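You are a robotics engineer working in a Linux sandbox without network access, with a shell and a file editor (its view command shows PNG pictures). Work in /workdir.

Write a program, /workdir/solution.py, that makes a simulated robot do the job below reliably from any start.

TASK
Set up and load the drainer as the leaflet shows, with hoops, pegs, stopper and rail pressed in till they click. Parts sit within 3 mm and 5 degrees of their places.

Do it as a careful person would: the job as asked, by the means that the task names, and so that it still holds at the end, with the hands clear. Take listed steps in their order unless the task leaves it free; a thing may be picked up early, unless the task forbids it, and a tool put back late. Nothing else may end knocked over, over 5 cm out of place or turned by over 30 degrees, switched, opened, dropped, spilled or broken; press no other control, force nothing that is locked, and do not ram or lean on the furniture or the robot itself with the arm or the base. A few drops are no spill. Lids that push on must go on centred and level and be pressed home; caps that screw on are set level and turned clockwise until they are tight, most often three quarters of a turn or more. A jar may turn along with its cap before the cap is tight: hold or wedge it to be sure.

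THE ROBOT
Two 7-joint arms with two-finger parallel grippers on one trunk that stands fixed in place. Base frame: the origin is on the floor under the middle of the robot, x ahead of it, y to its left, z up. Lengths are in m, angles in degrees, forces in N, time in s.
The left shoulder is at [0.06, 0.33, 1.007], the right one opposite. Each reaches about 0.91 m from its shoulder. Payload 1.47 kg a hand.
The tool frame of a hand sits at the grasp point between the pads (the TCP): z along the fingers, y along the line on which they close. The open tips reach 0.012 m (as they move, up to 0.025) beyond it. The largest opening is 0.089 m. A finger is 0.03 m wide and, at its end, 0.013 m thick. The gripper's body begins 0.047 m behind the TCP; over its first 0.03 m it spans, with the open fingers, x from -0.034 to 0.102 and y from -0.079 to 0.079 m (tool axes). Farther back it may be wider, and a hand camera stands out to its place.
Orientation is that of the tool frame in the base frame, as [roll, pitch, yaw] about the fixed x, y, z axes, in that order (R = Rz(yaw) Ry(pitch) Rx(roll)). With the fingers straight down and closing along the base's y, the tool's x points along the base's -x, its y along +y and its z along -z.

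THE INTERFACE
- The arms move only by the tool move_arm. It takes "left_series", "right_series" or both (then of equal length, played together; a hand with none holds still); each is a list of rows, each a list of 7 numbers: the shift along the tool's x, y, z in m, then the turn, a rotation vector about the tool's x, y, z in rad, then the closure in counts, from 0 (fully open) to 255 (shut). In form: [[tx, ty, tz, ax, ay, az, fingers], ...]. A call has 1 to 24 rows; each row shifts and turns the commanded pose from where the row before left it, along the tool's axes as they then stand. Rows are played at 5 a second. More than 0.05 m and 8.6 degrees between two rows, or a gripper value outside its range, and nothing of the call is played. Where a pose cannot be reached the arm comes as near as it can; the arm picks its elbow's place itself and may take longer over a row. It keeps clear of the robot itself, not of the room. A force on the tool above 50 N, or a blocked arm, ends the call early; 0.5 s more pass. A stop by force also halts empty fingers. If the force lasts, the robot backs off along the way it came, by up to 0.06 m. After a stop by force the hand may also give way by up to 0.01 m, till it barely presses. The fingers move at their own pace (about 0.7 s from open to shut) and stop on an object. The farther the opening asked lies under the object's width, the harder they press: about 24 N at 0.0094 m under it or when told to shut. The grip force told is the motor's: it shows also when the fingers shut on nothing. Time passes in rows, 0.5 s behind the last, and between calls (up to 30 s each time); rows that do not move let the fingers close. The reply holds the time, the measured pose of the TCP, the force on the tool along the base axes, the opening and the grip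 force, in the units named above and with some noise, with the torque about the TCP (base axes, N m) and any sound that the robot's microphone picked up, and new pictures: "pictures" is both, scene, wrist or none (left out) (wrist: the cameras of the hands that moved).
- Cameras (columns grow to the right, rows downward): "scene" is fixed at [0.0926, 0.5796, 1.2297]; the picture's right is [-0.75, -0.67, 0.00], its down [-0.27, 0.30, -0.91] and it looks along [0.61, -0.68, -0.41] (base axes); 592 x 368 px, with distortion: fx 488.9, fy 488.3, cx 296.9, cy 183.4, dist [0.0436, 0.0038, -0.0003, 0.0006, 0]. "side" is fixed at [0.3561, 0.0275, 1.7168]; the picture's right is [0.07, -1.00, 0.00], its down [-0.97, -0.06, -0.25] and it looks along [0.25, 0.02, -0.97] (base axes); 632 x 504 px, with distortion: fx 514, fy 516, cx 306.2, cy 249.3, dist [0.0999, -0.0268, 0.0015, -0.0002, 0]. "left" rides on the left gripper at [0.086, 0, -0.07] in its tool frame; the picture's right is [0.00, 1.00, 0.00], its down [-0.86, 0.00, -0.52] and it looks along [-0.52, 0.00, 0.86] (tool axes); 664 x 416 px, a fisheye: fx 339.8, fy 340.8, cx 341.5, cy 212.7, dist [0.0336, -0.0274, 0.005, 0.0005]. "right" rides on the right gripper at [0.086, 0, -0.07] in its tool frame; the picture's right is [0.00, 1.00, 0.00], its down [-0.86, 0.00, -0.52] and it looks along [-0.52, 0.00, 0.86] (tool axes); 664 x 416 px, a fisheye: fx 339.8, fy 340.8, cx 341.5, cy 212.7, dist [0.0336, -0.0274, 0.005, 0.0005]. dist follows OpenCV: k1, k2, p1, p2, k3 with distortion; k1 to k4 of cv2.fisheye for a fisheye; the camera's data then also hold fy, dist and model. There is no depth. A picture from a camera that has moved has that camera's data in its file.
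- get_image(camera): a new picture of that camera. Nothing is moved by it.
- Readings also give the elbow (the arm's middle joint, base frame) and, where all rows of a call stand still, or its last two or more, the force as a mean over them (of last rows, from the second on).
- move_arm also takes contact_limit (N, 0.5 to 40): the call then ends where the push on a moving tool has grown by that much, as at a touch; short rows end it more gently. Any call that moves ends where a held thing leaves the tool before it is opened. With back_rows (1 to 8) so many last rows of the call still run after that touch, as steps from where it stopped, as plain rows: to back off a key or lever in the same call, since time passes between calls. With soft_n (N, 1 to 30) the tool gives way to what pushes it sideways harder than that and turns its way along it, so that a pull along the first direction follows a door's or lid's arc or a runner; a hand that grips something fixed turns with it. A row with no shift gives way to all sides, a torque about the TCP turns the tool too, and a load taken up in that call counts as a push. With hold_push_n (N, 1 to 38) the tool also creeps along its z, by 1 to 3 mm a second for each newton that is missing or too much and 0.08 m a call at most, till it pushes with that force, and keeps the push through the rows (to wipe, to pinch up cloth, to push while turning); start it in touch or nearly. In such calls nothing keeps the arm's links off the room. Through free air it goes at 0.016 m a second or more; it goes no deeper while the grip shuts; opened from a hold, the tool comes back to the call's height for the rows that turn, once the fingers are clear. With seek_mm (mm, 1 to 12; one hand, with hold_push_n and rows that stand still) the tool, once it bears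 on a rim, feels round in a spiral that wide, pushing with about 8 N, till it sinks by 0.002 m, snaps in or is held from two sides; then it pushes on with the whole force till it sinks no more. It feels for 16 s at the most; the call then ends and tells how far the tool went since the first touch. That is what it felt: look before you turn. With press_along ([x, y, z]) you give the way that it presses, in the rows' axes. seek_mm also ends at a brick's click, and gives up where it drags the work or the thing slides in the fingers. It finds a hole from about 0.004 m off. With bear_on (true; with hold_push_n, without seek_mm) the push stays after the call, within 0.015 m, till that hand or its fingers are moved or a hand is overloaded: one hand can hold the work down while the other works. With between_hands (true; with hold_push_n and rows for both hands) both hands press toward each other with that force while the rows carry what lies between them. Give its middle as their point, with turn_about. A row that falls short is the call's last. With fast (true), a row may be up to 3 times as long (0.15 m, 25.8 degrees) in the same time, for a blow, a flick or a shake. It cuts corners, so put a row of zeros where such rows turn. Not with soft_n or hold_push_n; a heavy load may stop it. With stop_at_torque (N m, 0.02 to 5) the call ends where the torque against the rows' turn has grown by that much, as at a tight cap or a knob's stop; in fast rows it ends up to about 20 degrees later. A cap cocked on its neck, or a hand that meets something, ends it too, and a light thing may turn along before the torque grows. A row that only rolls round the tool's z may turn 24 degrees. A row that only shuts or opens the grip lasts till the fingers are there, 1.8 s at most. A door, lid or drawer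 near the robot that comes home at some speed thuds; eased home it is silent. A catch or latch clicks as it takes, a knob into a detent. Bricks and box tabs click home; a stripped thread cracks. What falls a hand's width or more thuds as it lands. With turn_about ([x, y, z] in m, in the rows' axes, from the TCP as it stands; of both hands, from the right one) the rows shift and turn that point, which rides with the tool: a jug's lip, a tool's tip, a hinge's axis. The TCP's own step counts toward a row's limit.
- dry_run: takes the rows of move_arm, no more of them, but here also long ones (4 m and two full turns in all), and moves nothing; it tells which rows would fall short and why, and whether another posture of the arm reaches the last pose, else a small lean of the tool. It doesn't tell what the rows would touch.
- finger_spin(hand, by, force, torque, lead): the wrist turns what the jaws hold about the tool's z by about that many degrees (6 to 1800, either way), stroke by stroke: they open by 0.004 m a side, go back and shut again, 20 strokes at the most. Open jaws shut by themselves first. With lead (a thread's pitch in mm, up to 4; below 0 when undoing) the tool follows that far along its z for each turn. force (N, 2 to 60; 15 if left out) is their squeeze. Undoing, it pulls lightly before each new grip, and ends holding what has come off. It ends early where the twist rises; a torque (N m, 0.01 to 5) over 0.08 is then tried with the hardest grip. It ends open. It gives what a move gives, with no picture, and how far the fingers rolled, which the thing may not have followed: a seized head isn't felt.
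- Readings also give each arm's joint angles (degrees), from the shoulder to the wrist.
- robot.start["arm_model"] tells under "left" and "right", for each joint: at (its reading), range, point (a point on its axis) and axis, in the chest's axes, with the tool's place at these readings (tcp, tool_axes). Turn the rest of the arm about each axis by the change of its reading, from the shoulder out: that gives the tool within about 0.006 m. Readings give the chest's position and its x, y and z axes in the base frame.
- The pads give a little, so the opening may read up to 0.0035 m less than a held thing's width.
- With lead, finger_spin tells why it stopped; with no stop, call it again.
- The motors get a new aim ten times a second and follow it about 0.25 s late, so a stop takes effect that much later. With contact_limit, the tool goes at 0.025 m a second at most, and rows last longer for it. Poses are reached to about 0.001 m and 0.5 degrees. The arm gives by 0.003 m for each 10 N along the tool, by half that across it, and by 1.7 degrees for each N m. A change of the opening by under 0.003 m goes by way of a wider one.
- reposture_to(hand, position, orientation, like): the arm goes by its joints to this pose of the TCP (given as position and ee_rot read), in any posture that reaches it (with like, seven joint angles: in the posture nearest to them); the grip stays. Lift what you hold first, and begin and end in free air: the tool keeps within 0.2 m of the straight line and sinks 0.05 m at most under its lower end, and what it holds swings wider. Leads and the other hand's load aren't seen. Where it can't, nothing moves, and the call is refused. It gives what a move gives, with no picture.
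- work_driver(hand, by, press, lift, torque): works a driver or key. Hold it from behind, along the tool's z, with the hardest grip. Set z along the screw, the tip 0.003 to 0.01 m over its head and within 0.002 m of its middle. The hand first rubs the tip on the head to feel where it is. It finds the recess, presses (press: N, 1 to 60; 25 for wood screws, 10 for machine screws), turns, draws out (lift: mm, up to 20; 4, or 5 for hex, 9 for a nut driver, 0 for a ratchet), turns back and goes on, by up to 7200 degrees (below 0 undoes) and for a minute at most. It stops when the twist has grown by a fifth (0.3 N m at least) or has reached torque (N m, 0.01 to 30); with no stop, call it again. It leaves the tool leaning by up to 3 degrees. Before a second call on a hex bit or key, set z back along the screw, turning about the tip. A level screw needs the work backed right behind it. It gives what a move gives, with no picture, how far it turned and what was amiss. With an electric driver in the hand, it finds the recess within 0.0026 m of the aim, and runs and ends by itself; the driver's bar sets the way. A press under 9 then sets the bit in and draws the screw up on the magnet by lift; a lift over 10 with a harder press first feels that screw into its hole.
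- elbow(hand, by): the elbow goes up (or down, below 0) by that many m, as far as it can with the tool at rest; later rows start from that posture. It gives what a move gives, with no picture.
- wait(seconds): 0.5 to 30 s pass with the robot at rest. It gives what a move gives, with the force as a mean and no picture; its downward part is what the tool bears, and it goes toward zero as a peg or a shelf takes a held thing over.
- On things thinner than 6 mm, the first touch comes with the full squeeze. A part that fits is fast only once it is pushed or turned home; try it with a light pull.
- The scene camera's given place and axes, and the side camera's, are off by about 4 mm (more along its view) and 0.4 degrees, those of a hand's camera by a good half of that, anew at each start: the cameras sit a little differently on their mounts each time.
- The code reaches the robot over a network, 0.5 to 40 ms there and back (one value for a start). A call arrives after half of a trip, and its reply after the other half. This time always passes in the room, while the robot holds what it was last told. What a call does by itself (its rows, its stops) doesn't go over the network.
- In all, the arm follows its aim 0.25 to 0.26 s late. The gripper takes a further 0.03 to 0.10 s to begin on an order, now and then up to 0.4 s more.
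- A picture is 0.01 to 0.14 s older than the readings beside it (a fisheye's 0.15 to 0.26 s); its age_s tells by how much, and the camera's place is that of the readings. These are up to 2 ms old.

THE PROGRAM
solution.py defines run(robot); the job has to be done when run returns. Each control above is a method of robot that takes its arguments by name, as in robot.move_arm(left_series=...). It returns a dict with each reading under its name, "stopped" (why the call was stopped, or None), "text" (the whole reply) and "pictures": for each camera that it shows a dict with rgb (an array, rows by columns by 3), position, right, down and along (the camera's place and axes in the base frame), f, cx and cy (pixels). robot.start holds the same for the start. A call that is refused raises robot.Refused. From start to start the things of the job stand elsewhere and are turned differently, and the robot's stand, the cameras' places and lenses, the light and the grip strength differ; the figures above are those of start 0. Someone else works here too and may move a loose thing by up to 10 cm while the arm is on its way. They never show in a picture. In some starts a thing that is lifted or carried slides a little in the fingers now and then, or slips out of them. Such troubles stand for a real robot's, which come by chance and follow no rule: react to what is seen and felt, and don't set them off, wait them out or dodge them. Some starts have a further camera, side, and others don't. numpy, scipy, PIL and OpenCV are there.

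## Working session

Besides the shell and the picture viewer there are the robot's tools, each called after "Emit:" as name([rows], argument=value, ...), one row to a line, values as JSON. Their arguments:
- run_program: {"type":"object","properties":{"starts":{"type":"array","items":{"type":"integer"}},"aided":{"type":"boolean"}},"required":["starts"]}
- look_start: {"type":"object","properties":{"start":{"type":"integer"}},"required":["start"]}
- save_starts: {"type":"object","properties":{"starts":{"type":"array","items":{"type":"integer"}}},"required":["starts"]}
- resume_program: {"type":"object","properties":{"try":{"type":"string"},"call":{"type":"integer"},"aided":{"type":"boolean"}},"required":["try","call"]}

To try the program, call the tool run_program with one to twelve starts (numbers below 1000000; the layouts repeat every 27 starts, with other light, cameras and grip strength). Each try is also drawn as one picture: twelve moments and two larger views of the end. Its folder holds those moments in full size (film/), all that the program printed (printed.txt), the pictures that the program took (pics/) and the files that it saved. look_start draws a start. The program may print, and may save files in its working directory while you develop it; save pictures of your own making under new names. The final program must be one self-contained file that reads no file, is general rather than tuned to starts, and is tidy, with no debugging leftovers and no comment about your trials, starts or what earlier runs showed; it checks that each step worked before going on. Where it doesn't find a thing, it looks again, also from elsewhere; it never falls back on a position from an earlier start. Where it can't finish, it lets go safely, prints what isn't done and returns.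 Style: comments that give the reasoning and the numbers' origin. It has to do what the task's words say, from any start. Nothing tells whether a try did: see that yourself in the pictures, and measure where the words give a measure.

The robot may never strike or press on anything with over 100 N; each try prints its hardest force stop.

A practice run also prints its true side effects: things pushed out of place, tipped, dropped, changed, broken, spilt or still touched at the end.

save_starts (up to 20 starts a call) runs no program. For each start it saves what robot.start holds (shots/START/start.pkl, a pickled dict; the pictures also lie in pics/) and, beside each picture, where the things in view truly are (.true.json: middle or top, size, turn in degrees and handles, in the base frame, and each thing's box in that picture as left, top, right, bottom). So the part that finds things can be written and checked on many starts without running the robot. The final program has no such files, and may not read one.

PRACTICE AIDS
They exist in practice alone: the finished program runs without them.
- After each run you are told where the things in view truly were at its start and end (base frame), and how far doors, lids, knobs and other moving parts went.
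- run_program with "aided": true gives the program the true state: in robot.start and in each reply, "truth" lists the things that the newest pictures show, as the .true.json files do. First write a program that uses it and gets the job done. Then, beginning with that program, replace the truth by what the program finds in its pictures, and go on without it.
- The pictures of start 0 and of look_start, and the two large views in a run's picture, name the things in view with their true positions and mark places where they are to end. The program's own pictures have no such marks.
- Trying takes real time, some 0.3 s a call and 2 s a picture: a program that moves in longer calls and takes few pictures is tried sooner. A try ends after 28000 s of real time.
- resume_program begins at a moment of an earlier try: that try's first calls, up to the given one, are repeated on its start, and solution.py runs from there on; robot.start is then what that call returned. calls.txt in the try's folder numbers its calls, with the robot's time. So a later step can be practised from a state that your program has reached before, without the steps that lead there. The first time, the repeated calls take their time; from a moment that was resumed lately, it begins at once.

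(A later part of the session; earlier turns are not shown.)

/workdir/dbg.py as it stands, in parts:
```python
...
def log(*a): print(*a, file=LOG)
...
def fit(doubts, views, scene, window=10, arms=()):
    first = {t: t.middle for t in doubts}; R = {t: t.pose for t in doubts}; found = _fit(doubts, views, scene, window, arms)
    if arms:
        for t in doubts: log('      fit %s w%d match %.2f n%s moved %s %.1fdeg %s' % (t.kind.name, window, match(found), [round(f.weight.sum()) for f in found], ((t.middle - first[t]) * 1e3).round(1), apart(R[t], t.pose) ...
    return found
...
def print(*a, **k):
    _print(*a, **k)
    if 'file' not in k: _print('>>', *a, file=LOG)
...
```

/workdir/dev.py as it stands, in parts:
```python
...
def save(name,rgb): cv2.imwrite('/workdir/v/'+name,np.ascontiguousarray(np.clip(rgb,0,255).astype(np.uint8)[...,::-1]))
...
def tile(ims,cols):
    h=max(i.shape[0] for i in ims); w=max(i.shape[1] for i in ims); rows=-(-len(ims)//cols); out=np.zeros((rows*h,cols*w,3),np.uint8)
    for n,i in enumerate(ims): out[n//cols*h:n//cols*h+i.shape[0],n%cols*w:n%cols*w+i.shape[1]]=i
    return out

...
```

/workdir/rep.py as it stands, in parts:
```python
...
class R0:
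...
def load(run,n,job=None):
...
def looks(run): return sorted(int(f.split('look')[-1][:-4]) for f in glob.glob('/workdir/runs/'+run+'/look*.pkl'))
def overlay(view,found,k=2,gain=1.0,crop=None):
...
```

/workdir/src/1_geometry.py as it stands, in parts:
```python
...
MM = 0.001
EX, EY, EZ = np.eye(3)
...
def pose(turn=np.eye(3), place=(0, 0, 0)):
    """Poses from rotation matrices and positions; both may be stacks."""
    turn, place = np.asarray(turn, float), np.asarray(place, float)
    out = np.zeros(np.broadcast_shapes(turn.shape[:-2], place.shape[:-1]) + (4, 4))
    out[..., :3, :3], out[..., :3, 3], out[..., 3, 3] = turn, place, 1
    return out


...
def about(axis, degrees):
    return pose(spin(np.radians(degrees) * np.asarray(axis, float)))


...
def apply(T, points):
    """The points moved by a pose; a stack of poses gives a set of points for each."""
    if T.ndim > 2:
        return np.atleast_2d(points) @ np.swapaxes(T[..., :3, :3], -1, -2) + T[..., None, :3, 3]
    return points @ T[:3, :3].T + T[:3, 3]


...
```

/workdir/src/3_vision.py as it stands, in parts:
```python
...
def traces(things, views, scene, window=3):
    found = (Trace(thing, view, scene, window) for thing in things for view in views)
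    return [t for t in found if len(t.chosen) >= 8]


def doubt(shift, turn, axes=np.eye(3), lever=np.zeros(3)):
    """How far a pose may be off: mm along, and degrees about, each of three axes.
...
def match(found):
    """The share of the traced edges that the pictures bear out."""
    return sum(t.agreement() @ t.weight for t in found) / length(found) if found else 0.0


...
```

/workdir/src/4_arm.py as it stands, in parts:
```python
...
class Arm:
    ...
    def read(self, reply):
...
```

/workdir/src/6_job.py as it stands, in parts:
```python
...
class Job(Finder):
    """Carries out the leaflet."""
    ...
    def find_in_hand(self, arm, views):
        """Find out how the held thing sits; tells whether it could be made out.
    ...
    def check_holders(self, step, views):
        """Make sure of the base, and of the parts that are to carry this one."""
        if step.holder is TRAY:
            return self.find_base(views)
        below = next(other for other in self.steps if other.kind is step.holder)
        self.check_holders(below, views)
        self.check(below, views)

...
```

```bash
cd /workdir; for s in 12 2 5; do echo "--- $s"; grep -h "^##\|^>>" runs/037_start$s/log.txt | cut -c1-200; done; for s in 9 22; do echo "--- $s"; grep -h "^## [fFn]\|^>>\|^== \|sink\| aim " runs/037_start$s/log.txt | sed 's/array//g; s/  */ /g' | cut -c1-230; done
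```

```text
--- 12
>> a part has come unclicked
>> the hoop will not go into its place
>> a part has come unclicked
>> the hoop will not go into its place
## at 38 centre 0.6 bottom 0.7 h 38 0
## down centre 0.2 bottom 0.4 h 5 0
## at 38 centre -0.0 bottom -0.1 h 38 0
## down centre -0.3 bottom -0.4 h 4 0
## at 38 centre 0.4 bottom 0.5 h 38 0
## down centre 0.6 bottom 0.7 h 6 0
## window 0 55 1 0 ['centre 7.9 bottom 7.3 h 6', 'centre 7.9 bottom 7.3 h 6', 'centre 8.0 bottom 7.4 h 6']
## at 38 centre 0.0 bottom -0.0 h 37 0
## down centre 0.9 bottom 1.0 h 25 0
## window 0 25 -1 0 ['centre -8.5 bottom -8.4 h 26', 'centre -9.7 bottom -9.6 h 26', 'centre -10.0 bottom -9.9 h 26']
## down centre 1.6 bottom 1.7 h 42 0
## window 1 40 1 0 ['centre 9.0 bottom 8.8 h 40', 'centre 9.0 bottom 8.9 h 40', 'centre 9.0 bottom 8.9 h 40']
>> Not done: saucer, saucer
--- 2
>> a part has come unclicked
## at 38 centre 0.3 bottom 0.5 h 37 0
## down centre 0.6 bottom 0.5 h 6 0
## at 38 centre -0.0 bottom -0.1 h 38 0
## down centre 0.8 bottom 0.7 h 5 0
## at 38 centre 0.0 bottom -0.1 h 39 0
## down centre -0.1 bottom -0.2 h 5 2
## window 0 25 1 0 ['centre 7.4 bottom 7.1 h 4', 'centre 7.7 bottom 7.4 h 4', 'centre 7.8 bottom 7.4 h 4']
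## window 0 25 -1 0 ['centre -9.4 bottom -9.1 h 23', 'centre -9.4 bottom -9.1 h 24', 'centre -9.3 bottom -9.0 h 24']
## at 38 centre -0.0 bottom -0.2 h 38 0
## down centre -0.7 bottom -0.8 h 16 0
## window 1 15 1 0 ['centre 7.2 bottom 6.9 h 14', 'centre 7.5 bottom 7.1 h 15', 'centre 7.6 bottom 7.2 h 15']
>> Not done: saucer, saucer
--- 5
## at 38 centre -0.0 bottom -0.3 h 38 0
## down centre -0.7 bottom -0.9 h 7 0
## at 38 centre -0.5 bottom -0.6 h 38 0
## down centre -0.7 bottom -0.8 h 7 0
## at 38 centre 0.1 bottom 0.4 h 37 0
## down centre -0.1 bottom -0.2 h 5 0
## window 0 5 1 0 ['centre 7.9 bottom 7.6 h 3', 'centre 7.9 bottom 7.6 h 3', 'centre 8.2 bottom 7.8 h 3']
## window 0 5 -1 0 ['centre -7.2 bottom -6.9 h 4', 'centre -8.1 bottom -8.1 h 4', 'centre -8.2 bottom -8.2 h 4']
## down centre 1.0 bottom 1.0 h 59 0
## window 1 60 1 1 ['centre 0.9 bottom 0.9 h 59', 'centre 0.9 bottom 0.9 h 59', 'centre 3.4 bottom 3.4 h 58']
>> Not done: saucer, saucer
--- 9
== step 0 rail call 24 t56
 aim rail True [-0.1 -0. 15. ]
== step 1 cup call 48 t126
 aim cup True [ 0.6 0.2 15.8]
 sink cup [0.4 0. 0.8]
== step 2 divider call 74 t176
 aim divider True [-0.2 -0.1 80.2]
 sink divider [-0.4 -0. 75.1]
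>> the divider has unclicked a part
== step 0 rail call 96 t221
== step 0 rail call 108 t249
== review
== step 2 divider call 130 t297
 aim divider True [-0.4 -0.1 80. ]
 sink divider [-0.2 -0.1 66.2]
## nudged 5 False
## FAIL [(20, 18)] [[([ 0.7, -0.2])], [([ 1.2, -0.4])], [([ 1.2, -0.3])]]
## foot [(20, 18)] 9 False [([(-25, 5), (20, 18)], [([ 9.2, -4.7]), ([ 8.9, -4.6])]), ([(0, 6), (20, 18)], [([ 4.2, -0.3]), ([ 3.7, -1.8])]), ([(-25, 5), (10, 18)], [([10.4, -5.2]), ([10.1, -5.1])]), ([(20, 18)], [([ 1.3, -0.7])])
## FAIL [(8, 18)] [[([ 2.8, -1.2])], [([ 2.8, -1.6])], [([ 2.9, -1.6])]]
## foot [(8, 18)] 9 False [([(0, 6), (20, 18)], [([ 4. , -0.3]), ([ 4.7, -2. ])]), ([(-25, 5), (10, 18)], [([10. , -5.3]), ([ 9.4, -4.9])]), ([(20, 18)], [([ 0.4, -0.3])]), ([(8, 18)], [([ 3.3, -1.6])]), ([(0, 18)], [([ 4.3, -2.1]
## FAIL [(0, 18)] [[([ 4.2, -2. ])], [([ 3.9, -1.8])], [([ 3.7, -1.8])]]
## foot [(0, 18)] 9 False [([(-25, 5), (10, 18)], [([11. , -5.5]), ([10.1, -5.6])]), ([(20, 18)], [([ 0.8, -0.6])]), ([(8, 18)], [([ 2.3, -1.2])]), ([(0, 18)], [([ 4.1, -2. ])]), ([(-25, 5), (20, 18)], [([10.5, -5.6]), ([ 9.9, -5.
## FAIL [(-25, 5), (20, 18)] [[([ 9.9, -5.1]), ([ 9.2, -4.9])], [([10.5, -5.7]), ([10. , -5.6])], [([10.6, -5.4]), ([ 9.6, -5.1])]]
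## foot [(-25, 5), (20, 18)] 9 False [([(20, 18)], [([ 1.5, -0.6])]), ([(8, 18)], [([ 2.8, -1.6])]), ([(0, 18)], [([ 4.9, -2.3])]), ([(-25, 5), (20, 18)], [([10.1, -5.3]), ([ 9.4, -5. ])]), ([(0, 6), (20, 18)], [([ 4.1, -0.6]), ([
## FAIL [(0, 6), (20, 18)] [[([ 4.8, -0.8]), ([ 4.5, -2.2])], [([3.4, 0.4]), ([ 4.5, -1.2])], [([ 3.8, -0.5]), ([ 3.3, -1.8])]]
## foot [(0, 6), (20, 18)] 9 False [([(8, 18)], [([ 3.1, -1.8])]), ([(0, 18)], [([ 3.9, -2.2])]), ([(-25, 5), (20, 18)], [([ 9.1, -5. ]), ([ 8.3, -4.9])]), ([(0, 6), (20, 18)], [([ 3.6, -0.3]), ([ 4.1, -2.2])]), ([(-25, 5), (10, 1
## FAIL [(-25, 5), (10, 18)] [[([ 9.6, -5.1]), ([ 9.5, -5.1])], [([11.2, -5.9]), ([10.1, -5.3])], [([ 9.8, -5.4]), ([ 9.2, -5. ])]]
## foot [(-25, 5), (10, 18)] 9 False [([(0, 18)], [([ 4.2, -2.2])]), ([(-25, 5), (20, 18)], [([10.2, -5.6]), ([ 9.4, -5.2])]), ([(0, 6), (20, 18)], [([ 4.2, -0.8]), ([ 3.6, -1.9])]), ([(-25, 5), (10, 18)], [([ 9.7, -5.3]), ([ 9.4,
## FAIL [(20, 18)] [[([ 0.7, -0.5])], [([ 0.4, -0.2])], [([ 1. , -0.7])]]
## foot [(20, 18)] 9 False [([(-25, 5), (20, 18)], [([ 9.8, -5.4]), ([ 9.2, -5.1])]), ([(0, 6), (20, 18)], [([ 4. , -0.9]), ([ 3.9, -2.1])]), ([(-25, 5), (10, 18)], [([ 9.1, -5.2]), ([ 9. , -5.1])]), ([(20, 18)], [([ 0.8, -0.7])])
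--- 22
== step 0 rail call 24 t54
 aim rail True [ 0.2 0.3 15.5]
== step 1 cup call 45 t118
 aim cup True [ 0.1 -0. 15.4]
 sink cup [1. 0.3 0.4]
== step 2 divider call 72 t167
 aim divider True [ 0.3 0.1 80.2]
 sink divider [-0.3 -0.6 65.6]
## nudged 6 False
## FAIL [(20, 18)] [[([ 0.2, -0.6])], [([ 1.4, -1.1])], [([ 0.6, -0.7])]]
## foot [(20, 18)] 9 False [([(-25, 5), (20, 18)], [([10.9, -6.2]), ([10.3, -5.7])]), ([(0, 6), (20, 18)], [([ 3.9, -0.8]), ([ 4. , -2.2])]), ([(-25, 5), (10, 18)], [([10.1, -5.8]), ([ 9.5, -5.3])]), ([(20, 18)], [([ 1.4, -0.9])])
## FAIL [(8, 18)] [[([ 3. , -1.9])], [([ 2.1, -1.7])], [([ 2.5, -1.6])]]
## foot [(8, 18)] 9 False [([(0, 6), (20, 18)], [([ 2.9, -0.6]), ([ 3.1, -1.9])]), ([(-25, 5), (10, 18)], [([10. , -6.1]), ([10. , -6.1])]), ([(20, 18)], [([ 0.8, -0.8])]), ([(8, 18)], [([ 2.5, -2. ])]), ([(0, 18)], [([ 4. , -2.4]
## FAIL [(0, 18)] [[([ 4.2, -2.7])], [([ 5.2, -3.4])], [([ 4.6, -3.1])]]
## foot [(0, 18)] 9 False [([(-25, 5), (10, 18)], [([ 9.8, -5.8]), ([ 9.5, -5.6])]), ([(20, 18)], [([ 1. , -1.1])]), ([(8, 18)], [([ 2.9, -2. ])]), ([(0, 18)], [([ 4.3, -2.8])]), ([(-25, 5), (20, 18)], [([ 9.3, -5.9]), ([ 8.9, -5.
## FAIL [(-25, 5), (20, 18)] [[([10.2, -6.1]), ([ 9.3, -5.9])], [([10.6, -6.6]), ([ 9.7, -6.1])], [([11.7, -6.9]), ([10.8, -6.6])]]
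## foot [(-25, 5), (20, 18)] 9 False [([(20, 18)], [([ 0.3, -1. ])]), ([(8, 18)], [([ 2.8, -2.1])]), ([(0, 18)], [([ 3.8, -2.7])]), ([(-25, 5), (20, 18)], [([11.4, -7. ]), ([10.6, -6.5])]), ([(0, 6), (20, 18)], [([ 4.3, -2.4]), ([
## FAIL [(0, 6), (20, 18)] [[([ 3.8, -1.2]), ([ 3.6, -2.8])], [([ 4.2, -2.5]), ([ 4.2, -3.8])], [([ 4. , -1.6]), ([ 3.7, -2.9])]]
## foot [(0, 6), (20, 18)] 5 True [([(8, 18)], [([ 2.6, -2.4])]), ([(0, 18)], [([ 5.2, -3.9])])]
## nudged 5 False
## FAIL [(-25, 5), (10, 18)] [[([10.5, -6.8]), ([10.3, -6.8])], [([11.2, -7.2]), ([10.8, -6.9])], [([ 9.9, -6.4]), ([ 9.2, -6.2])]]
## foot [(-25, 5), (10, 18)] 9 False [([(0, 18)], [([ 4. , -3.6])]), ([(-25, 5), (20, 18)], [([10.2, -6.6]), ([ 9.8, -6.5])]), ([(0, 6), (20, 18)], [([ 4.3, -3.8]), ([ 4. , -3.6])]), ([(-25, 5), (10, 18)], [([ 9.5, -6.5]), ([ 9. ,
## FAIL [(20, 18)] [[([ 0.7, -1.6])], [([ 0.8, -1.6])], [([ 0.5, -1.6])]]
## foot [(20, 18)] 9 False [([(-25, 5), (20, 18)], [([10.4, -6.8]), ([ 9.9, -6.5])]), ([(0, 6), (20, 18)], [([ 3.8, -2.8]), ([ 3.7, -3.8])]), ([(-25, 5), (10, 18)], [([11.1, -7. ]), ([10.8, -7.1])]), ([(20, 18)], [([ 0.5, -1.6])])
## FAIL [(8, 18)] [[([ 2.8, -2.8])], [([ 3.3, -3. ])], [([ 2.8, -2.7])]]
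## foot [(8, 18)] 4 True [([(0, 6), (20, 18)], [([ 2.4, -2.7])])]
## nudged 7 False
## FAIL [(0, 18)] [[([ 3.6, -3.9])], [([ 4.7, -4.2])], [([ 4.1, -4.1])]]
## foot [(0, 18)] 9 False [([(-25, 5), (10, 18)], [([11.8, -7.4]), ([10.9, -7. ])]), ([(20, 18)], [([ 0.5, -1.8])]), ([(8, 18)], [([ 2.5, -2.5])]), ([(0, 18)], [([ 3.9, -4. ])]), ([(-25, 5), (20, 18)], [([10.3, -7. ]), ([ 9.8, -6.
## FAIL [(-25, 5), (20, 18)] [[([10.9, -7.1]), ([10.4, -6.9])], [([10.7, -7.2]), ([10.2, -7. ])], [([12.1, -7.8]), ([10.4, -7.1])]]
```

```bash
cd /workdir && for s in 12 2 5; do echo "--- $s"; grep -h "heard\|^##\|^>>\|suspects\|^== " runs/037_start$s/log.txt | sed 's/array//g; s/  */ /g' | cut -c1-150; done
```

```text
--- 12
== step 0 hoop call 24 t57
 #44 t122 l n12 c13 p[699.2 104.7 845.1] F[0 0 0] w11.9 TOUCH5 heard: snap
== step 1 hoop call 47 t125
 #66 t170 l n12 c13 p[701.3 76.4 838.4] F[ 0 -3 0] w49.5 TOUCH5 heard: snap
 #67 t172 l n2 p[701.9 78.4 839. ] e[0.6 2. 0.6] F[0 0 1] w55.6 heard: pop
 suspects [('hoop', ([701., 105., 799.])), ('hoop', ([701., 74., 799.]))]
>> a part has come unclicked
== step 0 hoop call 69 t174
 #78 t186 l n2 p[700.6 106.9 838.5] e[-0.5 0.4 0.1] F[1 0 0] w49.9 heard: pop
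 suspects [('hoop', ([701., 105., 799.]))]
 #90 t202 l n12 c13 p[701.2 107.7 838.7] F[-1 0 1] w49.9 TOUCH5 heard: snap
== step 1 hoop call 93 t206
 #107 t230 l n12 c13 p[700.9 76.5 838.4] F[-2 -1 0] w49.7 TOUCH5 heard: snap
== step 2 hoop call 110 t233
>> the hoop will not go into its place
== step 2 hoop call 133 t280
 #140 t294 l n12 c13 p[700.9 47.2 838.1] F[ 0 -1 0] w49.5 TOUCH6 heard: snap
 #141 t295 l n2 p[700.3 47.1 838.3] e[-0.6 -0.1 0.2] F[1 0 0] w56.3 heard: pop
 suspects [('hoop', ([701., 45., 798.])), ('hoop', ([701., 74., 800.]))]
>> a part has come unclicked
== step 1 hoop call 143 t297
 #151 t308 l n2 p[701. 75.9 838.9] e[-0.4 0. -0. ] F[-1 -1 0] w49.9 heard: pop
 suspects [('hoop', ([701., 45., 798.])), ('hoop', ([701., 74., 800.]))]
>> the hoop will not go into its place
== step 1 hoop call 163 t344
 #173 t360 l n12 c13 p[698.9 76.3 838.7] F[-1 0 0] w49.6 TOUCH5 heard: snap
== step 2 hoop call 176 t364
 #193 t390 l n12 c13 p[699.6 47.1 838.3] F[-2 0 -1] w50.1 TOUCH6 heard: snap
## at 38 centre 0.6 bottom 0.7 h 38 0
## down centre 0.2 bottom 0.4 h 5 0
 #216 t433 l n2 p[684.4 82.1 976.7] e[ 0.9 -1.6 -0.6] F[ 0 0 -2] w5.4 heard: pop
 suspects [('hoop', ([699., 75., 800.]))]
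## at 38 centre -0.0 bottom -0.1 h 38 0
## down centre -0.3 bottom -0.4 h 4 0
## at 38 centre 0.4 bottom 0.5 h 38 0
 #241 t456 l n1 p[684.7 83. 902.2] e[ 1.4 -0.4 1.2] F[1 0 1] w5.4 heard: pop
 suspects [('hoop', ([699., 105., 800.])), ('hoop', ([699., 75., 800.]))]
## down centre 0.6 bottom 0.7 h 6 0
## window 0 55 1 0 ['centre 7.9 bottom 7.3 h 6', 'centre 7.9 bottom 7.3 h 6', 'centre 8.0 bottom 7.4 h 6']
## at 38 centre 0.0 bottom -0.0 h 37 0
## down centre 0.9 bottom 1.0 h 25 0
## window 0 25 -1 0 ['centre -8.5 bottom -8.4 h 26', 'centre -9.7 bottom -9.6 h 26', 'centre -10.0 bottom -9.9 h 26']
 #301 t504 l n1 p[682.6 52.4 937.8] e[-0.7 -1.5 1.9] F[-1 0 -1] w5.2 heard: pop
 suspects [('hoop', ([699., 45., 800.])), ('hoop', ([699., 75., 800.]))]
## down centre 1.6 bottom 1.7 h 42 0
## window 1 40 1 0 ['centre 9.0 bottom 8.8 h 40', 'centre 9.0 bottom 8.9 h 40', 'centre 9.0 bottom 8.9 h 40']
>> Not done: saucer, saucer
--- 2
== step 0 hoop call 24 t57
 #42 t119 l n12 c13 p[701.7 155. 850.1] F[-3 0 0] w12.2 TOUCH5 heard: snap
== step 1 hoop call 45 t123
 #66 t167 l n12 c13 p[701.3 126.2 838.6] F[-6 -1 2] w49.7 TOUCH5 heard: snap
 #67 t168 l n2 p[702.1 126.8 838.4] e[ 0.8 0.6 -0.2] F[ 1 0 -1] w57.0 heard: pop
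 suspects [('hoop', ([701., 125., 799.]))]
>> a part has come unclicked
== step 1 hoop call 69 t171
 #85 t196 l n12 c13 p[701.2 124.7 838.6] F[-1 0 0] w49.7 TOUCH5 heard: snap
== step 2 hoop call 88 t199
 #107 t242 l n12 c13 p[701.2 96.5 839. ] F[-1 0 0] w50.0 TOUCH7 heard: snap
## at 38 centre 0.3 bottom 0.5 h 37 0
## down centre 0.6 bottom 0.5 h 6 0
## at 38 centre -0.0 bottom -0.1 h 38 0
## down centre 0.8 bottom 0.7 h 5 0
## at 38 centre 0.0 bottom -0.1 h 39 0
 #146 t305 l n1 p[685.3 134.2 901. ] e[-0.3 -0.1 0.5] F[0 1 0] w5.7 heard: pop
 suspects [('hoop', ([701., 155., 800.])), ('hoop', ([701., 125., 800.]))]
## down centre -0.1 bottom -0.2 h 5 2
 #159 t316 l n1 p[685.2 128.4 900.1] e[-0.4 -0.7 -0.4] F[0 0 1] w5.7 heard: pop
 suspects [('hoop', ([701., 125., 800.]))]
## window 0 25 1 0 ['centre 7.4 bottom 7.1 h 4', 'centre 7.7 bottom 7.4 h 4', 'centre 7.8 bottom 7.4 h 4']
## window 0 25 -1 0 ['centre -9.4 bottom -9.1 h 23', 'centre -9.4 bottom -9.1 h 24', 'centre -9.3 bottom -9.0 h 24']
## at 38 centre -0.0 bottom -0.2 h 38 0
## down centre -0.7 bottom -0.8 h 16 0
 #215 t362 l n1 p[686. 100.9 909.6] e[ 0.9 -0.3 -0.7] F[0 0 0] w5.7 heard: pop
 suspects [('hoop', ([701., 95., 800.])), ('hoop', ([701., 125., 800.]))]
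## window 1 15 1 0 ['centre 7.2 bottom 6.9 h 14', 'centre 7.5 bottom 7.1 h 15', 'centre 7.6 bottom 7.2 h 15']
>> Not done: saucer, saucer
--- 5
== step 0 hoop call 24 t52
 #40 t114 l n12 c13 p[699.2 54.3 845.3] F[-2 0 1] w12.1 TOUCH6 heard: snap
== step 1 hoop call 43 t118
 #67 t169 l n12 c13 p[701.1 26.9 838.9] F[ 0 1 -1] w49.9 TOUCH6 heard: snap
== step 2 hoop call 70 t173
 #89 t220 r n12 c13 p[701.1 -10.3 840.1] F[-1 -1 1] w50.0 TOUCH6 heard: snap
## at 38 centre -0.0 bottom -0.3 h 38 0
## down centre -0.7 bottom -0.9 h 7 0
 #113 t262 r n2 p[685.4 35.5 975.7] e[-0.3 0.8 0.1] F[ 0 0 -2] w4.9 heard: pop
 suspects [('hoop', ([701., 25., 800.]))]
## at 38 centre -0.5 bottom -0.6 h 38 0
## down centre -0.7 bottom -0.8 h 7 0
## at 38 centre 0.1 bottom 0.4 h 37 0
## down centre -0.1 bottom -0.2 h 5 0
 #141 t291 r n1 p[684.3 30. 898.9] e[-0.5 -1.3 -1.5] F[ 2 0 -1] w4.9 heard: pop
 suspects [('hoop', ([701., 25., 800.]))]
## window 0 5 1 0 ['centre 7.9 bottom 7.6 h 3', 'centre 7.9 bottom 7.6 h 3', 'centre 8.2 bottom 7.8 h 3']
## window 0 5 -1 0 ['centre -7.2 bottom -6.9 h 4', 'centre -8.1 bottom -8.1 h 4', 'centre -8.2 bottom -8.2 h 4']
## down centre 1.0 bottom 1.0 h 59 0
 #193 t334 r n1 p[685.3 0.7 954.6] e[-0.2 -1.4 -1.6] F[ 0 0 -1] w5.3 heard: pop
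 suspects [('hoop', ([701., -6., 800.]))]
## window 1 60 1 1 ['centre 0.9 bottom 0.9 h 59', 'centre 0.9 bottom 0.9 h 59', 'centre 3.4 bottom 3.4 h 58']
>> Not done: saucer, saucer
```

```bash
cd /workdir && for r in 9 22; do grep -n "watch\|fit divider\|fit cup\|locate cup\|aim divider\|sink divider\|fetch divider" runs/037_start$r/log.txt | cut -c1-170; done; sed -n '/== step 2 divider call 74/,/== step 0 rail call 96/p' runs/037_start9/log.txt | grep "#" | tail -9 | cut -c1-150; ls runs/037_start9/look* | tr '\n' ' ' | sed 's/runs.037_start9.//g'
```

```text
50:   watch [-0.07  0.27  0.1 ] cpu 0.7
76:      fit cup match 0.77 tint 0.40 n[81] moved [ 0.7 -0.3 -0.2] 0.2deg err[ 0.6 -0.2 -0.9] tilt 0.2/0 cpu 0.2
88:   watch [0.   0.3  0.06] cpu 0.8
90:      fit cup match 0.56 tint 0.41 n[25, 105] moved [ 1.4 -0.  -0.7] 0.6deg err[ 1.  -0.3 -1.6] tilt 0.6/0 cpu 1.2
110:      fit cup match 0.75 tint 0.34 n[33, 80] moved [-0.5  0.5 -1. ] 0.9deg err[-0.4  0.1 -0.7] tilt 2.4/2 cpu 0.1
111:   locate cup True 1.2 mm 2.4 deg
113:   fetch divider left cost 2.2 w27+12 z[ 0.21 -0.41 -0.89] x[ 0.34 -0.82  0.46]
120:      fit divider match 0.90 tint 0.87 n[23] moved [-0.1 -0.  -0.3] 0.5deg err[-0.   0.2  1.3] tilt 86.8/87 cpu 0.1
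129:   watch [-0.   -0.28  0.07] cpu 0.8
131:      fit divider match 0.89 tint 0.54 n[32, 12] moved [ 1.3 -0.1 -1.3] 0.4deg err[ 0.3 -0.4 -1. ] tilt 2.6/3 cpu 0.2
135:      fit cup match 0.75 tint 0.21 n[22, 37] moved [-0.2  1.1 -0.7] 0.2deg err[-0.1  0.7 -0.4] tilt 1.3/2 cpu 0.1
136:   locate cup True 0.7 mm 1.3 deg
141:   aim divider True [-0.2 -0.1 80.2]
144:   sink divider  [-0.4 -0.  75.1]
153:   watch [-0.03 -0.24  0.08] cpu 1.1
155:      fit divider match 0.90 tint 0.68 n[32, 14] moved [-0.2 -0.  -0.1] 0.4deg err[ 0.8 -0.5 -0.4] tilt 87.1/87 cpu 0.3
192:      fit cup match 0.80 tint 0.48 n[25, 21, 84] moved [-0.5 -0.2 -0.3] 0.7deg err[-0.5 -0.4 -0.1] tilt 2.2/2 cpu 0.2
193:   locate cup True 1.4 mm 2.2 deg
195:   fetch divider left cost 2.4 w27+12 z[ 0.39 -0.23 -0.89] x[ 0.77 -0.45  0.45]
200:      fit divider match 0.91 tint 0.85 n[23] moved [-0.2 -0.1  0.1] 0.4deg err[ 0.6 -0.2  0.4] tilt 86.8/87 cpu 0.1
210:   watch [-0.   -0.28  0.07] cpu 0.7
212:      fit divider match 0.93 tint 0.47 n[32, 12] moved [ 0.6 -0.6 -0.7] 0.7deg err[ 0.1 -0.3 -0.9] tilt 2.9/3 cpu 0.2
216:      fit cup match 0.72 tint 0.23 n[23, 37] moved [-0.2  1.1 -0.9] 0.2deg err[-0.2  0.9 -0.8] tilt 1.3/2 cpu 0.1
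217:   locate cup True 0.9 mm 1.3 deg
222:   aim divider True [-0.4 -0.1 80. ]
224:   sink divider  [-0.2 -0.1 66.2]
231:      fit cup match 0.81 tint 0.31 n[5, 37] moved [-0.2  1.1 -0.5] 0.5deg err[-0.2  0.7 -0.3] tilt 1.0/2 cpu 0.1
232:   locate cup True 0.5 mm 1.0 deg
233:      fit divider match 0.69 tint 0.66 n[6, 4] moved [-0.3 -0.1 -0.7] 0.3deg err[ 0.5  1.3 -1.6] tilt 0.9/2 cpu 0.1
51:   watch [-0.    0.28  0.1 ] cpu 0.5
73:      fit cup match 0.78 tint 0.29 n[70] moved [ 0.1 -0.2  0.1] 0.6deg err[-0.5 -0.4 -1. ] tilt 0.1/0 cpu 0.2
85:   watch [0.   0.3  0.06] cpu 0.8
87:      fit cup match 0.60 tint 0.39 n[25, 112] moved [-0.2 -0.   0. ] 0.2deg err[ 0.2  0.3 -0.6] tilt 0.1/0 cpu 1.2
108:      fit cup match 0.78 tint 0.43 n[32, 73] moved [-0.1 -0.1 -0.2] 0.8deg err[-0.1  0.3 -0.8] tilt 0.8/1 cpu 0.1
109:   locate cup True 1.2 mm 0.8 deg
111:   fetch divider left cost 1.9 w27+12 z[ 0.27 -0.37 -0.89] x[ 0.48 -0.75  0.46]
117:      fit divider match 0.90 tint 0.79 n[23] moved [-0.1  0.1 -0.3] 0.4deg err[0.  0.  0.7] tilt 86.9/87 cpu 0.1
127:   watch [ 0.   -0.28  0.07] cpu 0.8
129:      fit divider match 0.90 tint 0.35 n[31, 12] moved [ 0.7  0.2 -0.8] 0.3deg err[ 0.7  0.1 -0.7] tilt 1.0/1 cpu 0.2
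133:      fit cup match 0.70 tint 0.13 n[22, 37] moved [-0.4  0.9 -0.2] 1.5deg err[-0.4  1.2 -0.8] tilt 0.1/1 cpu 0.1
134:   locate cup True 0.4 mm 0.1 deg
140:   aim divider True [ 0.3  0.1 80.2]
142:   sink divider  [-0.3 -0.6 65.6]
149:      fit cup match 0.80 tint 0.14 n[4, 36] moved [-1.   1.6 -0.3] 0.6deg err[-0.1  0.7  0.1] tilt 0.9/2 cpu 0.2
150:   locate cup True 1.2 mm 0.9 deg
151:      fit divider match 0.71 tint 0.40 n[5, 4] moved [-0.1  0.2 -0.3] 0.2deg err[-0.1  0.5 -0.8] tilt 1.0/2 cpu 0.1
  #88 t214 r n15  p[ 681.3 -267.9  984.5] e[-0.5  0.4  0. ] F[0 0 0] w63.4  
  #89 t214 l n1  p[690.4 -89.1 989.2] e[ 0.  -0.4 -0.2] F[ 1  0 -1] w28.0  
  #90 t216 l n3 c3.0 p[691.1 -91.7 978.4] e[ 0.5 -0.1 -0.1] F[0 0 0] w28.0  
  #91 t217 l n1 c3.0 p[691.1 -92.  972.8] e[ 0.5 -0.3 -0.7] F[0 0 0] w28.0  
  #92 t218 l n1 c3.0 p[690.3 -91.6 972. ] e[-0.3  0.1  0.5] F[0 0 0] w28.0  
  #93 t218 l n1 c3.0 p[690.4 -91.5 971.7] e[-0.2  0.2  0.2] F[ 0  0 -1] w28.0  
  #94 t220 l n1 c2 p[690.5 -91.4 966.6]  F[0 0 0] w28.0 TOUCH1 heard: pop
  #95 t220 l n1  p[690.2 -90.8 989.3] e[-0.3  0.6  0.1] F[-1  0  0] w28.0  
  #96 t221 l n1  p[690.4 -88.9 989.3] e[0.  0.2 0.1] F[1 0 0] w28.0  
look004.pkl look006.pkl look010.pkl look012.pkl look016.pkl look018.pkl look022.pkl look024.pkl look027.pkl look037.pkl look048.pkl look051.pkl look063.pkl look074.pkl look080.pkl look089.pkl look101.pkl look111.pkl look125.pkl look127.pkl look130.pkl look134.pkl look144.pkl look152.pkl look156.pkl look167.pkl look211.pkl look212.pkl look261.pkl look262.pkl look314.pkl look315.pkl look367.pkl look368.pkl look416.pkl look417.pkl look464.pkl look465.pkl look508.pkl look509.pkl 
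```

```bash
cd /workdir && cat > t44.py <<'EOF'
from rep import *
ims=[]
for run,n in (('037_start9',89),('037_start22',[l for l in looks('037_start22') if l>80][0])):
    job,V,tr=load(run,n); step=job.steps[8]; arm=[a for a in job.arms if a.load][0]; div=arm.load
    job.find_in_hand(arm,V); job.check_holders(step,V); cup=job.steps[7].part if job.steps[7].part else None
EOF
cat > t44.py <<'EOF'
from rep import *
import rep
def load3(run,n,only=(6,7,8)):
    r=R0(); r.start=pickle.load(open('runs/%s/start.pkl'%run,'rb')); job=Job(r); job.steps[:]=[job.steps[i] for i in only]
    return load(run,n,job)
if __name__=='__main__':
  ims=[]
  for run,n in (('037_start9',89),):
    job,V,tr=load3(run,n); step=job.steps[2]; arm=[a for a in job.arms if a.load][0]; div=arm.load
    job.find_in_hand(arm,V); job.check_holders(step,V); cup=job.steps[1].part
    F=traces([div,cup,job.steps[0].part],V,job.things)
    for v in V:
        c=apply(cup.pose,np.array([0,0,0.085]))
        ims+=[overlay(v,[],3,1,(c,100)),overlay(v,F,3,1,(c,100))]
  save('a.png',tile(ims,2))
EOF
python3 t44.py
```

```text
(no output)
```

View /workdir/v/a.png

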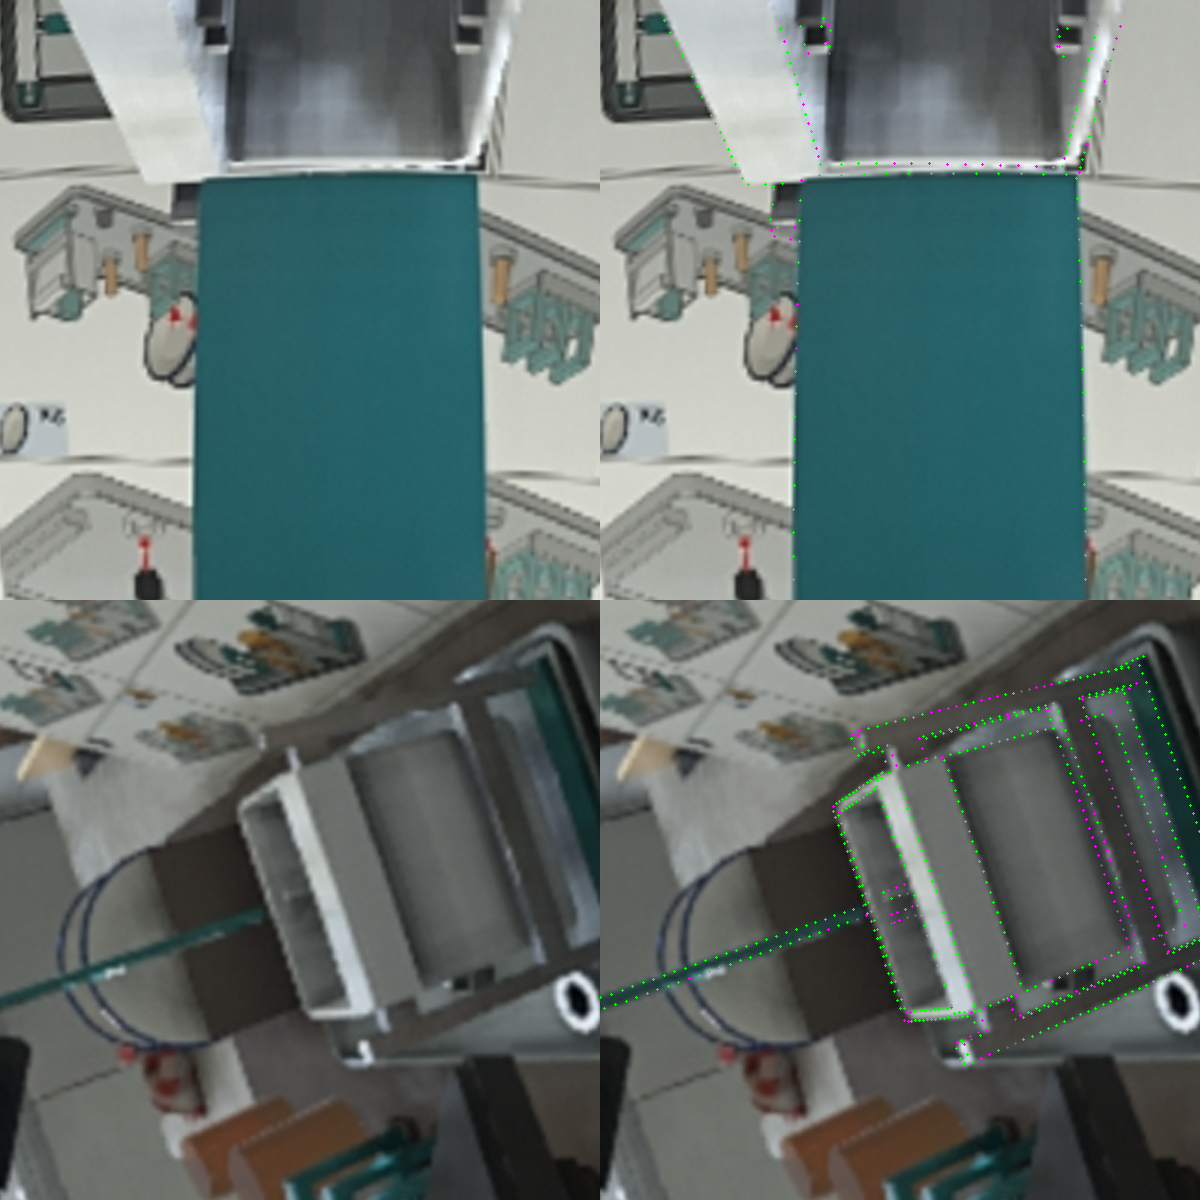

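```bash
cd /workdir && cat > t45.py <<'EOF'
from t44 import *
import re
def cases(run):
    L=open('runs/%s/log.txt'%run).read().splitlines(); out=[]
    for j,l in enumerate(L):
        if 'sink divider' in l and 'aim divider' in ' '.join(L[j-4:j]):
            call=int(re.search(r'#(\d+)',next(x for x in L[j::-1] if x.startswith('  #'))).group(1))
            out.append(([n for n in looks(run) if n<call][-1],l.split('[')[1][:-1],'pop' in ' '.join(L[j-3:j])))
    return out
for run in sys.argv[1:]:
  for n,res,pop in cases(run):
    job,V,tr=load3(run,n); step=job.steps[2]; arm=[a for a in job.arms if a.load][0]; div=arm.load; cup=job.steps[1].part; prior=cup.pose
    job.find_in_hand(arm,V); job.check_holders(step,V)
    d0,c0=div.pose,cup.pose; A=c0[:3,:3]; ribs=np.array([[-24,0,80],[13,0,80]])*MM
    print(run,n,res,pop,'cup vs before',((apply(c0,ribs)-apply(prior,ribs))@A*1e3).round(1).tolist())
    own=[v for v in V if v.arm is arm]; obs=[v for v in V if v.arm is not arm]
    for name,views in (('both',V),('own',own),('obs',obs)):
        div.pose,cup.pose=d0,c0
        for k in range(2): F=fit({div:doubt(1,0.5),cup:doubt(1,0.5)},views,job.things,6)
        ends=np.array([[-18.5,0,0],[18.5,0,0]])*MM
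        if (d0[:3,0]@A[:,0])<0: ends=ends[::-1]
        dd=(apply(div.pose,ends)-apply(d0,ends))@A*1e3; dc=(apply(cup.pose,ribs)-apply(c0,ribs))@A*1e3
        print('   %-5s div y %s z %.1f x %.1f | cup y %s z %.1f x %.1f | rel y %s x %.1f'%(name,dd[:,1].round(1),dd[:,2].mean(),dd[:,0].mean(),dc[:,1].round(1),dc[:,2].mean(),dc[:,0].mean(),(dd-dc)[:,1].round(1),(dd-dc)[:,0].mean()),'m %.2f'%match(F))
    div.pose,cup.pose=d0,c0
    job2,V2,tr=load3(run,n); print('   truth',[(t['name'][-4:],t['centre'],t['yaw'],t.get('tilt')) for t in tr if 'cup' in t['name']][:2],'yaw est %.1f %.1f'%tuple(np.degrees(np.arctan2(T[1,0],T[0,0])) for T in (c0,d0)))
EOF
python3 t45.py 037_start9 037_start22
```

```text
037_start9 89 -0.4 -0.  75.1 True cup vs before [[0.1, 0.4, 0.7], [0.2, 0.6, 0.0]]
   both  div y [-0.1  0. ] z -0.0 x 0.0 | cup y [-0.   0.1] z -0.2 x -0.1 | rel y [-0.  -0.1] x 0.1 m 0.82
   own   div y [0.  0.2] z -0.1 x 0.0 | cup y [0.6 0.6] z -0.7 x 0.1 | rel y [-0.5 -0.4] x -0.1 m 0.82
   obs   div y [-0.1 -0. ] z -0.1 x 0.2 | cup y [0.1 0.1] z -0.4 x -1.0 | rel y [-0.2 -0.1] x 1.2 m 0.84
   truth [(' cup', [0.716, -0.101, 0.831], -90.0, 2), ('ider', [0.716, -0.091, 0.939], 92.0, 3)] yaw est -89.9 89.9
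037_start9 144 -0.2 -0.1 66.2 False cup vs before [[-0.8, 0.3, -0.3], [-0.8, 0.3, -0.8]]
   both  div y [-0.  0.] z -0.0 x 0.0 | cup y [0.1 0. ] z -0.1 x -0.2 | rel y [-0.2  0. ] x 0.2 m 0.81
   own   div y [0.1 0.1] z -0.1 x 0.0 | cup y [-0.6 -0.5] z -1.2 x 0.2 | rel y [0.7 0.6] x -0.2 m 0.86
   obs   div y [ 0. -0.] z 0.3 x -0.0 | cup y [0.2 0.2] z -0.1 x -0.7 | rel y [-0.2 -0.2] x 0.7 m 0.84
   truth [(' cup', [0.716, -0.101, 0.831], -90.0, 2), ('ider', [0.716, -0.093, 0.941], 90.0, 3)] yaw est -90.0 90.0
037_start22 87 -0.3 -0.6 65.6 False cup vs before [[-0.5, -0.3, 0.3], [-0.5, -0.4, -0.2]]
   both  div y [ 0.1 -0. ] z -0.0 x -0.0 | cup y [-0. -0.] z 0.1 x -0.1 | rel y [ 0.1 -0. ] x 0.0 m 0.79
   own   div y [0.4 0.6] z -0.1 x 0.0 | cup y [-0.8 -0.7] z -0.7 x 0.0 | rel y [1.3 1.3] x -0.0 m 0.84
   obs   div y [-0.6 -0.5] z -0.1 x 0.1 | cup y [0.  0.1] z 0.0 x -0.6 | rel y [-0.6 -0.6] x 0.7 m 0.79
   truth [(' cup', [0.716, -0.102, 0.832], -90.0, 1), ('ider', [0.716, -0.096, 0.941], 91.0, 1)] yaw est -90.1 90.2
```

```bash
cd /workdir && cat > t46.py <<'EOF'
from t44 import *
ims=[]
for run,n in (('037_start9',89),('037_start9',144),('037_start22',87)):
    job,V,tr=load3(run,n); step=job.steps[2]; arm=[a for a in job.arms if a.load][0]; div=arm.load; h0=div.pose
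    job.find_in_hand(arm,V); d0=div.pose; own=[v for v in V if v.arm is arm]; obs=[v for v in V if v.arm is not arm]
    print(run,n,'tool y',arm.pose[:3,1].round(3),'width',arm.width,'div x',d0[:3,0].round(3),'z',d0[:3,2].round(3),[t for t in tr if 'divider' in t['name']][0])
    for yaw in (-3,-2,-1,0,1,2,3):
        div.pose=d0@about(EZ,yaw); F=fit({div:doubt((1,1,1),(1,1,0.01))},V,job.things,5)
        print('  ',yaw,['%.3f'%match([f]) for f in F],['%.2f'%np.sqrt(np.average(np.min(np.where(f.strength>0.3,f.offsets**2,2),1),weights=f.weight)) for f in F],div.pose[:3,2].round(3))
    div.pose=d0
    for v,k,r in ((own[0],4,55),(obs[0],8,27)):
        ims.append(overlay(v,traces([div],[v],job.things),k,1.3,(d0[:3,3]+0.008*EZ,r)))
save('a.png',tile(ims[::2]+ims[1::2],3))
EOF
python3 t46.py
```

```text
037_start9 89 tool y [ 0.01  1.   -0.04] width 0.028 div x [ 0.    1.   -0.04] z [-0.01  0.04  1.  ] {'name': 'cup divider', 'centre': [0.716, -0.091, 0.939], 'size': [0.037, 0.012, 0.099], 'yaw': 92.0, 'tilt': 3, 'foot_top_z': [0.889, 0.989]}
   -3 ['0.875', '0.776'] ['0.64', '0.80'] [-0.01  0.04  1.  ]
   -2 ['0.877', '0.835'] ['0.62', '0.70'] [-0.01  0.04  1.  ]
   -1 ['0.891', '0.890'] ['0.58', '0.59'] [-0.01  0.04  1.  ]
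   0 ['0.899', '0.879'] ['0.55', '0.59'] [-0.01  0.04  1.  ]
   1 ['0.917', '0.868'] ['0.50', '0.65'] [-0.01  0.04  1.  ]
   2 ['0.906', '0.818'] ['0.55', '0.75'] [-0.01  0.05  1.  ]
   3 ['0.905', '0.770'] ['0.52', '0.84'] [-0.01  0.05  1.  ]
037_start9 144 tool y [ 0.    1.   -0.04] width 0.0282 div x [-0.    1.   -0.05] z [-0.    0.05  1.  ] {'name': 'cup divider', 'centre': [0.716, -0.093, 0.941], 'size': [0.037, 0.012, 0.099], 'yaw': 90.0, 'tilt': 3, 'foot_top_z': [0.89, 0.991]}
   -3 ['0.892', '0.725'] ['0.59', '0.94'] [0.   0.05 1.  ]
   -2 ['0.912', '0.844'] ['0.53', '0.68'] [0.   0.05 1.  ]
   -1 ['0.922', '0.898'] ['0.49', '0.52'] [-0.    0.05  1.  ]
   0 ['0.934', '0.919'] ['0.45', '0.46'] [-0.    0.05  1.  ]
   1 ['0.933', '0.885'] ['0.46', '0.58'] [-0.    0.05  1.  ]
   2 ['0.935', '0.785'] ['0.46', '0.83'] [-0.01  0.05  1.  ]
   3 ['0.919', '0.676'] ['0.52', '0.98'] [-0.01  0.05  1.  ]
037_start22 87 tool y [-0.    1.   -0.02] width 0.028 div x [-0.    1.   -0.02] z [-0.    0.02  1.  ] {'name': 'cup divider', 'centre': [0.716, -0.096, 0.941], 'size': [0.037, 0.012, 0.099], 'yaw': 91.0, 'tilt': 1, 'foot_top_z': [0.891, 0.99]}
   -3 ['0.867', '0.755'] ['0.57', '0.89'] [0.   0.02 1.  ]
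   -2 ['0.881', '0.847'] ['0.55', '0.67'] [0.   0.02 1.  ]
   -1 ['0.901', '0.867'] ['0.50', '0.60'] [-0.    0.02  1.  ]
   0 ['0.911', '0.861'] ['0.46', '0.62'] [-0.    0.02  1.  ]
   1 ['0.903', '0.840'] ['0.52', '0.69'] [-0.01  0.02  1.  ]
   2 ['0.903', '0.754'] ['0.51', '0.89'] [-0.01  0.02  1.  ]
   3 ['0.898', '0.655'] ['0.55', '1.06'] [-0.01  0.02  1.  ]
```

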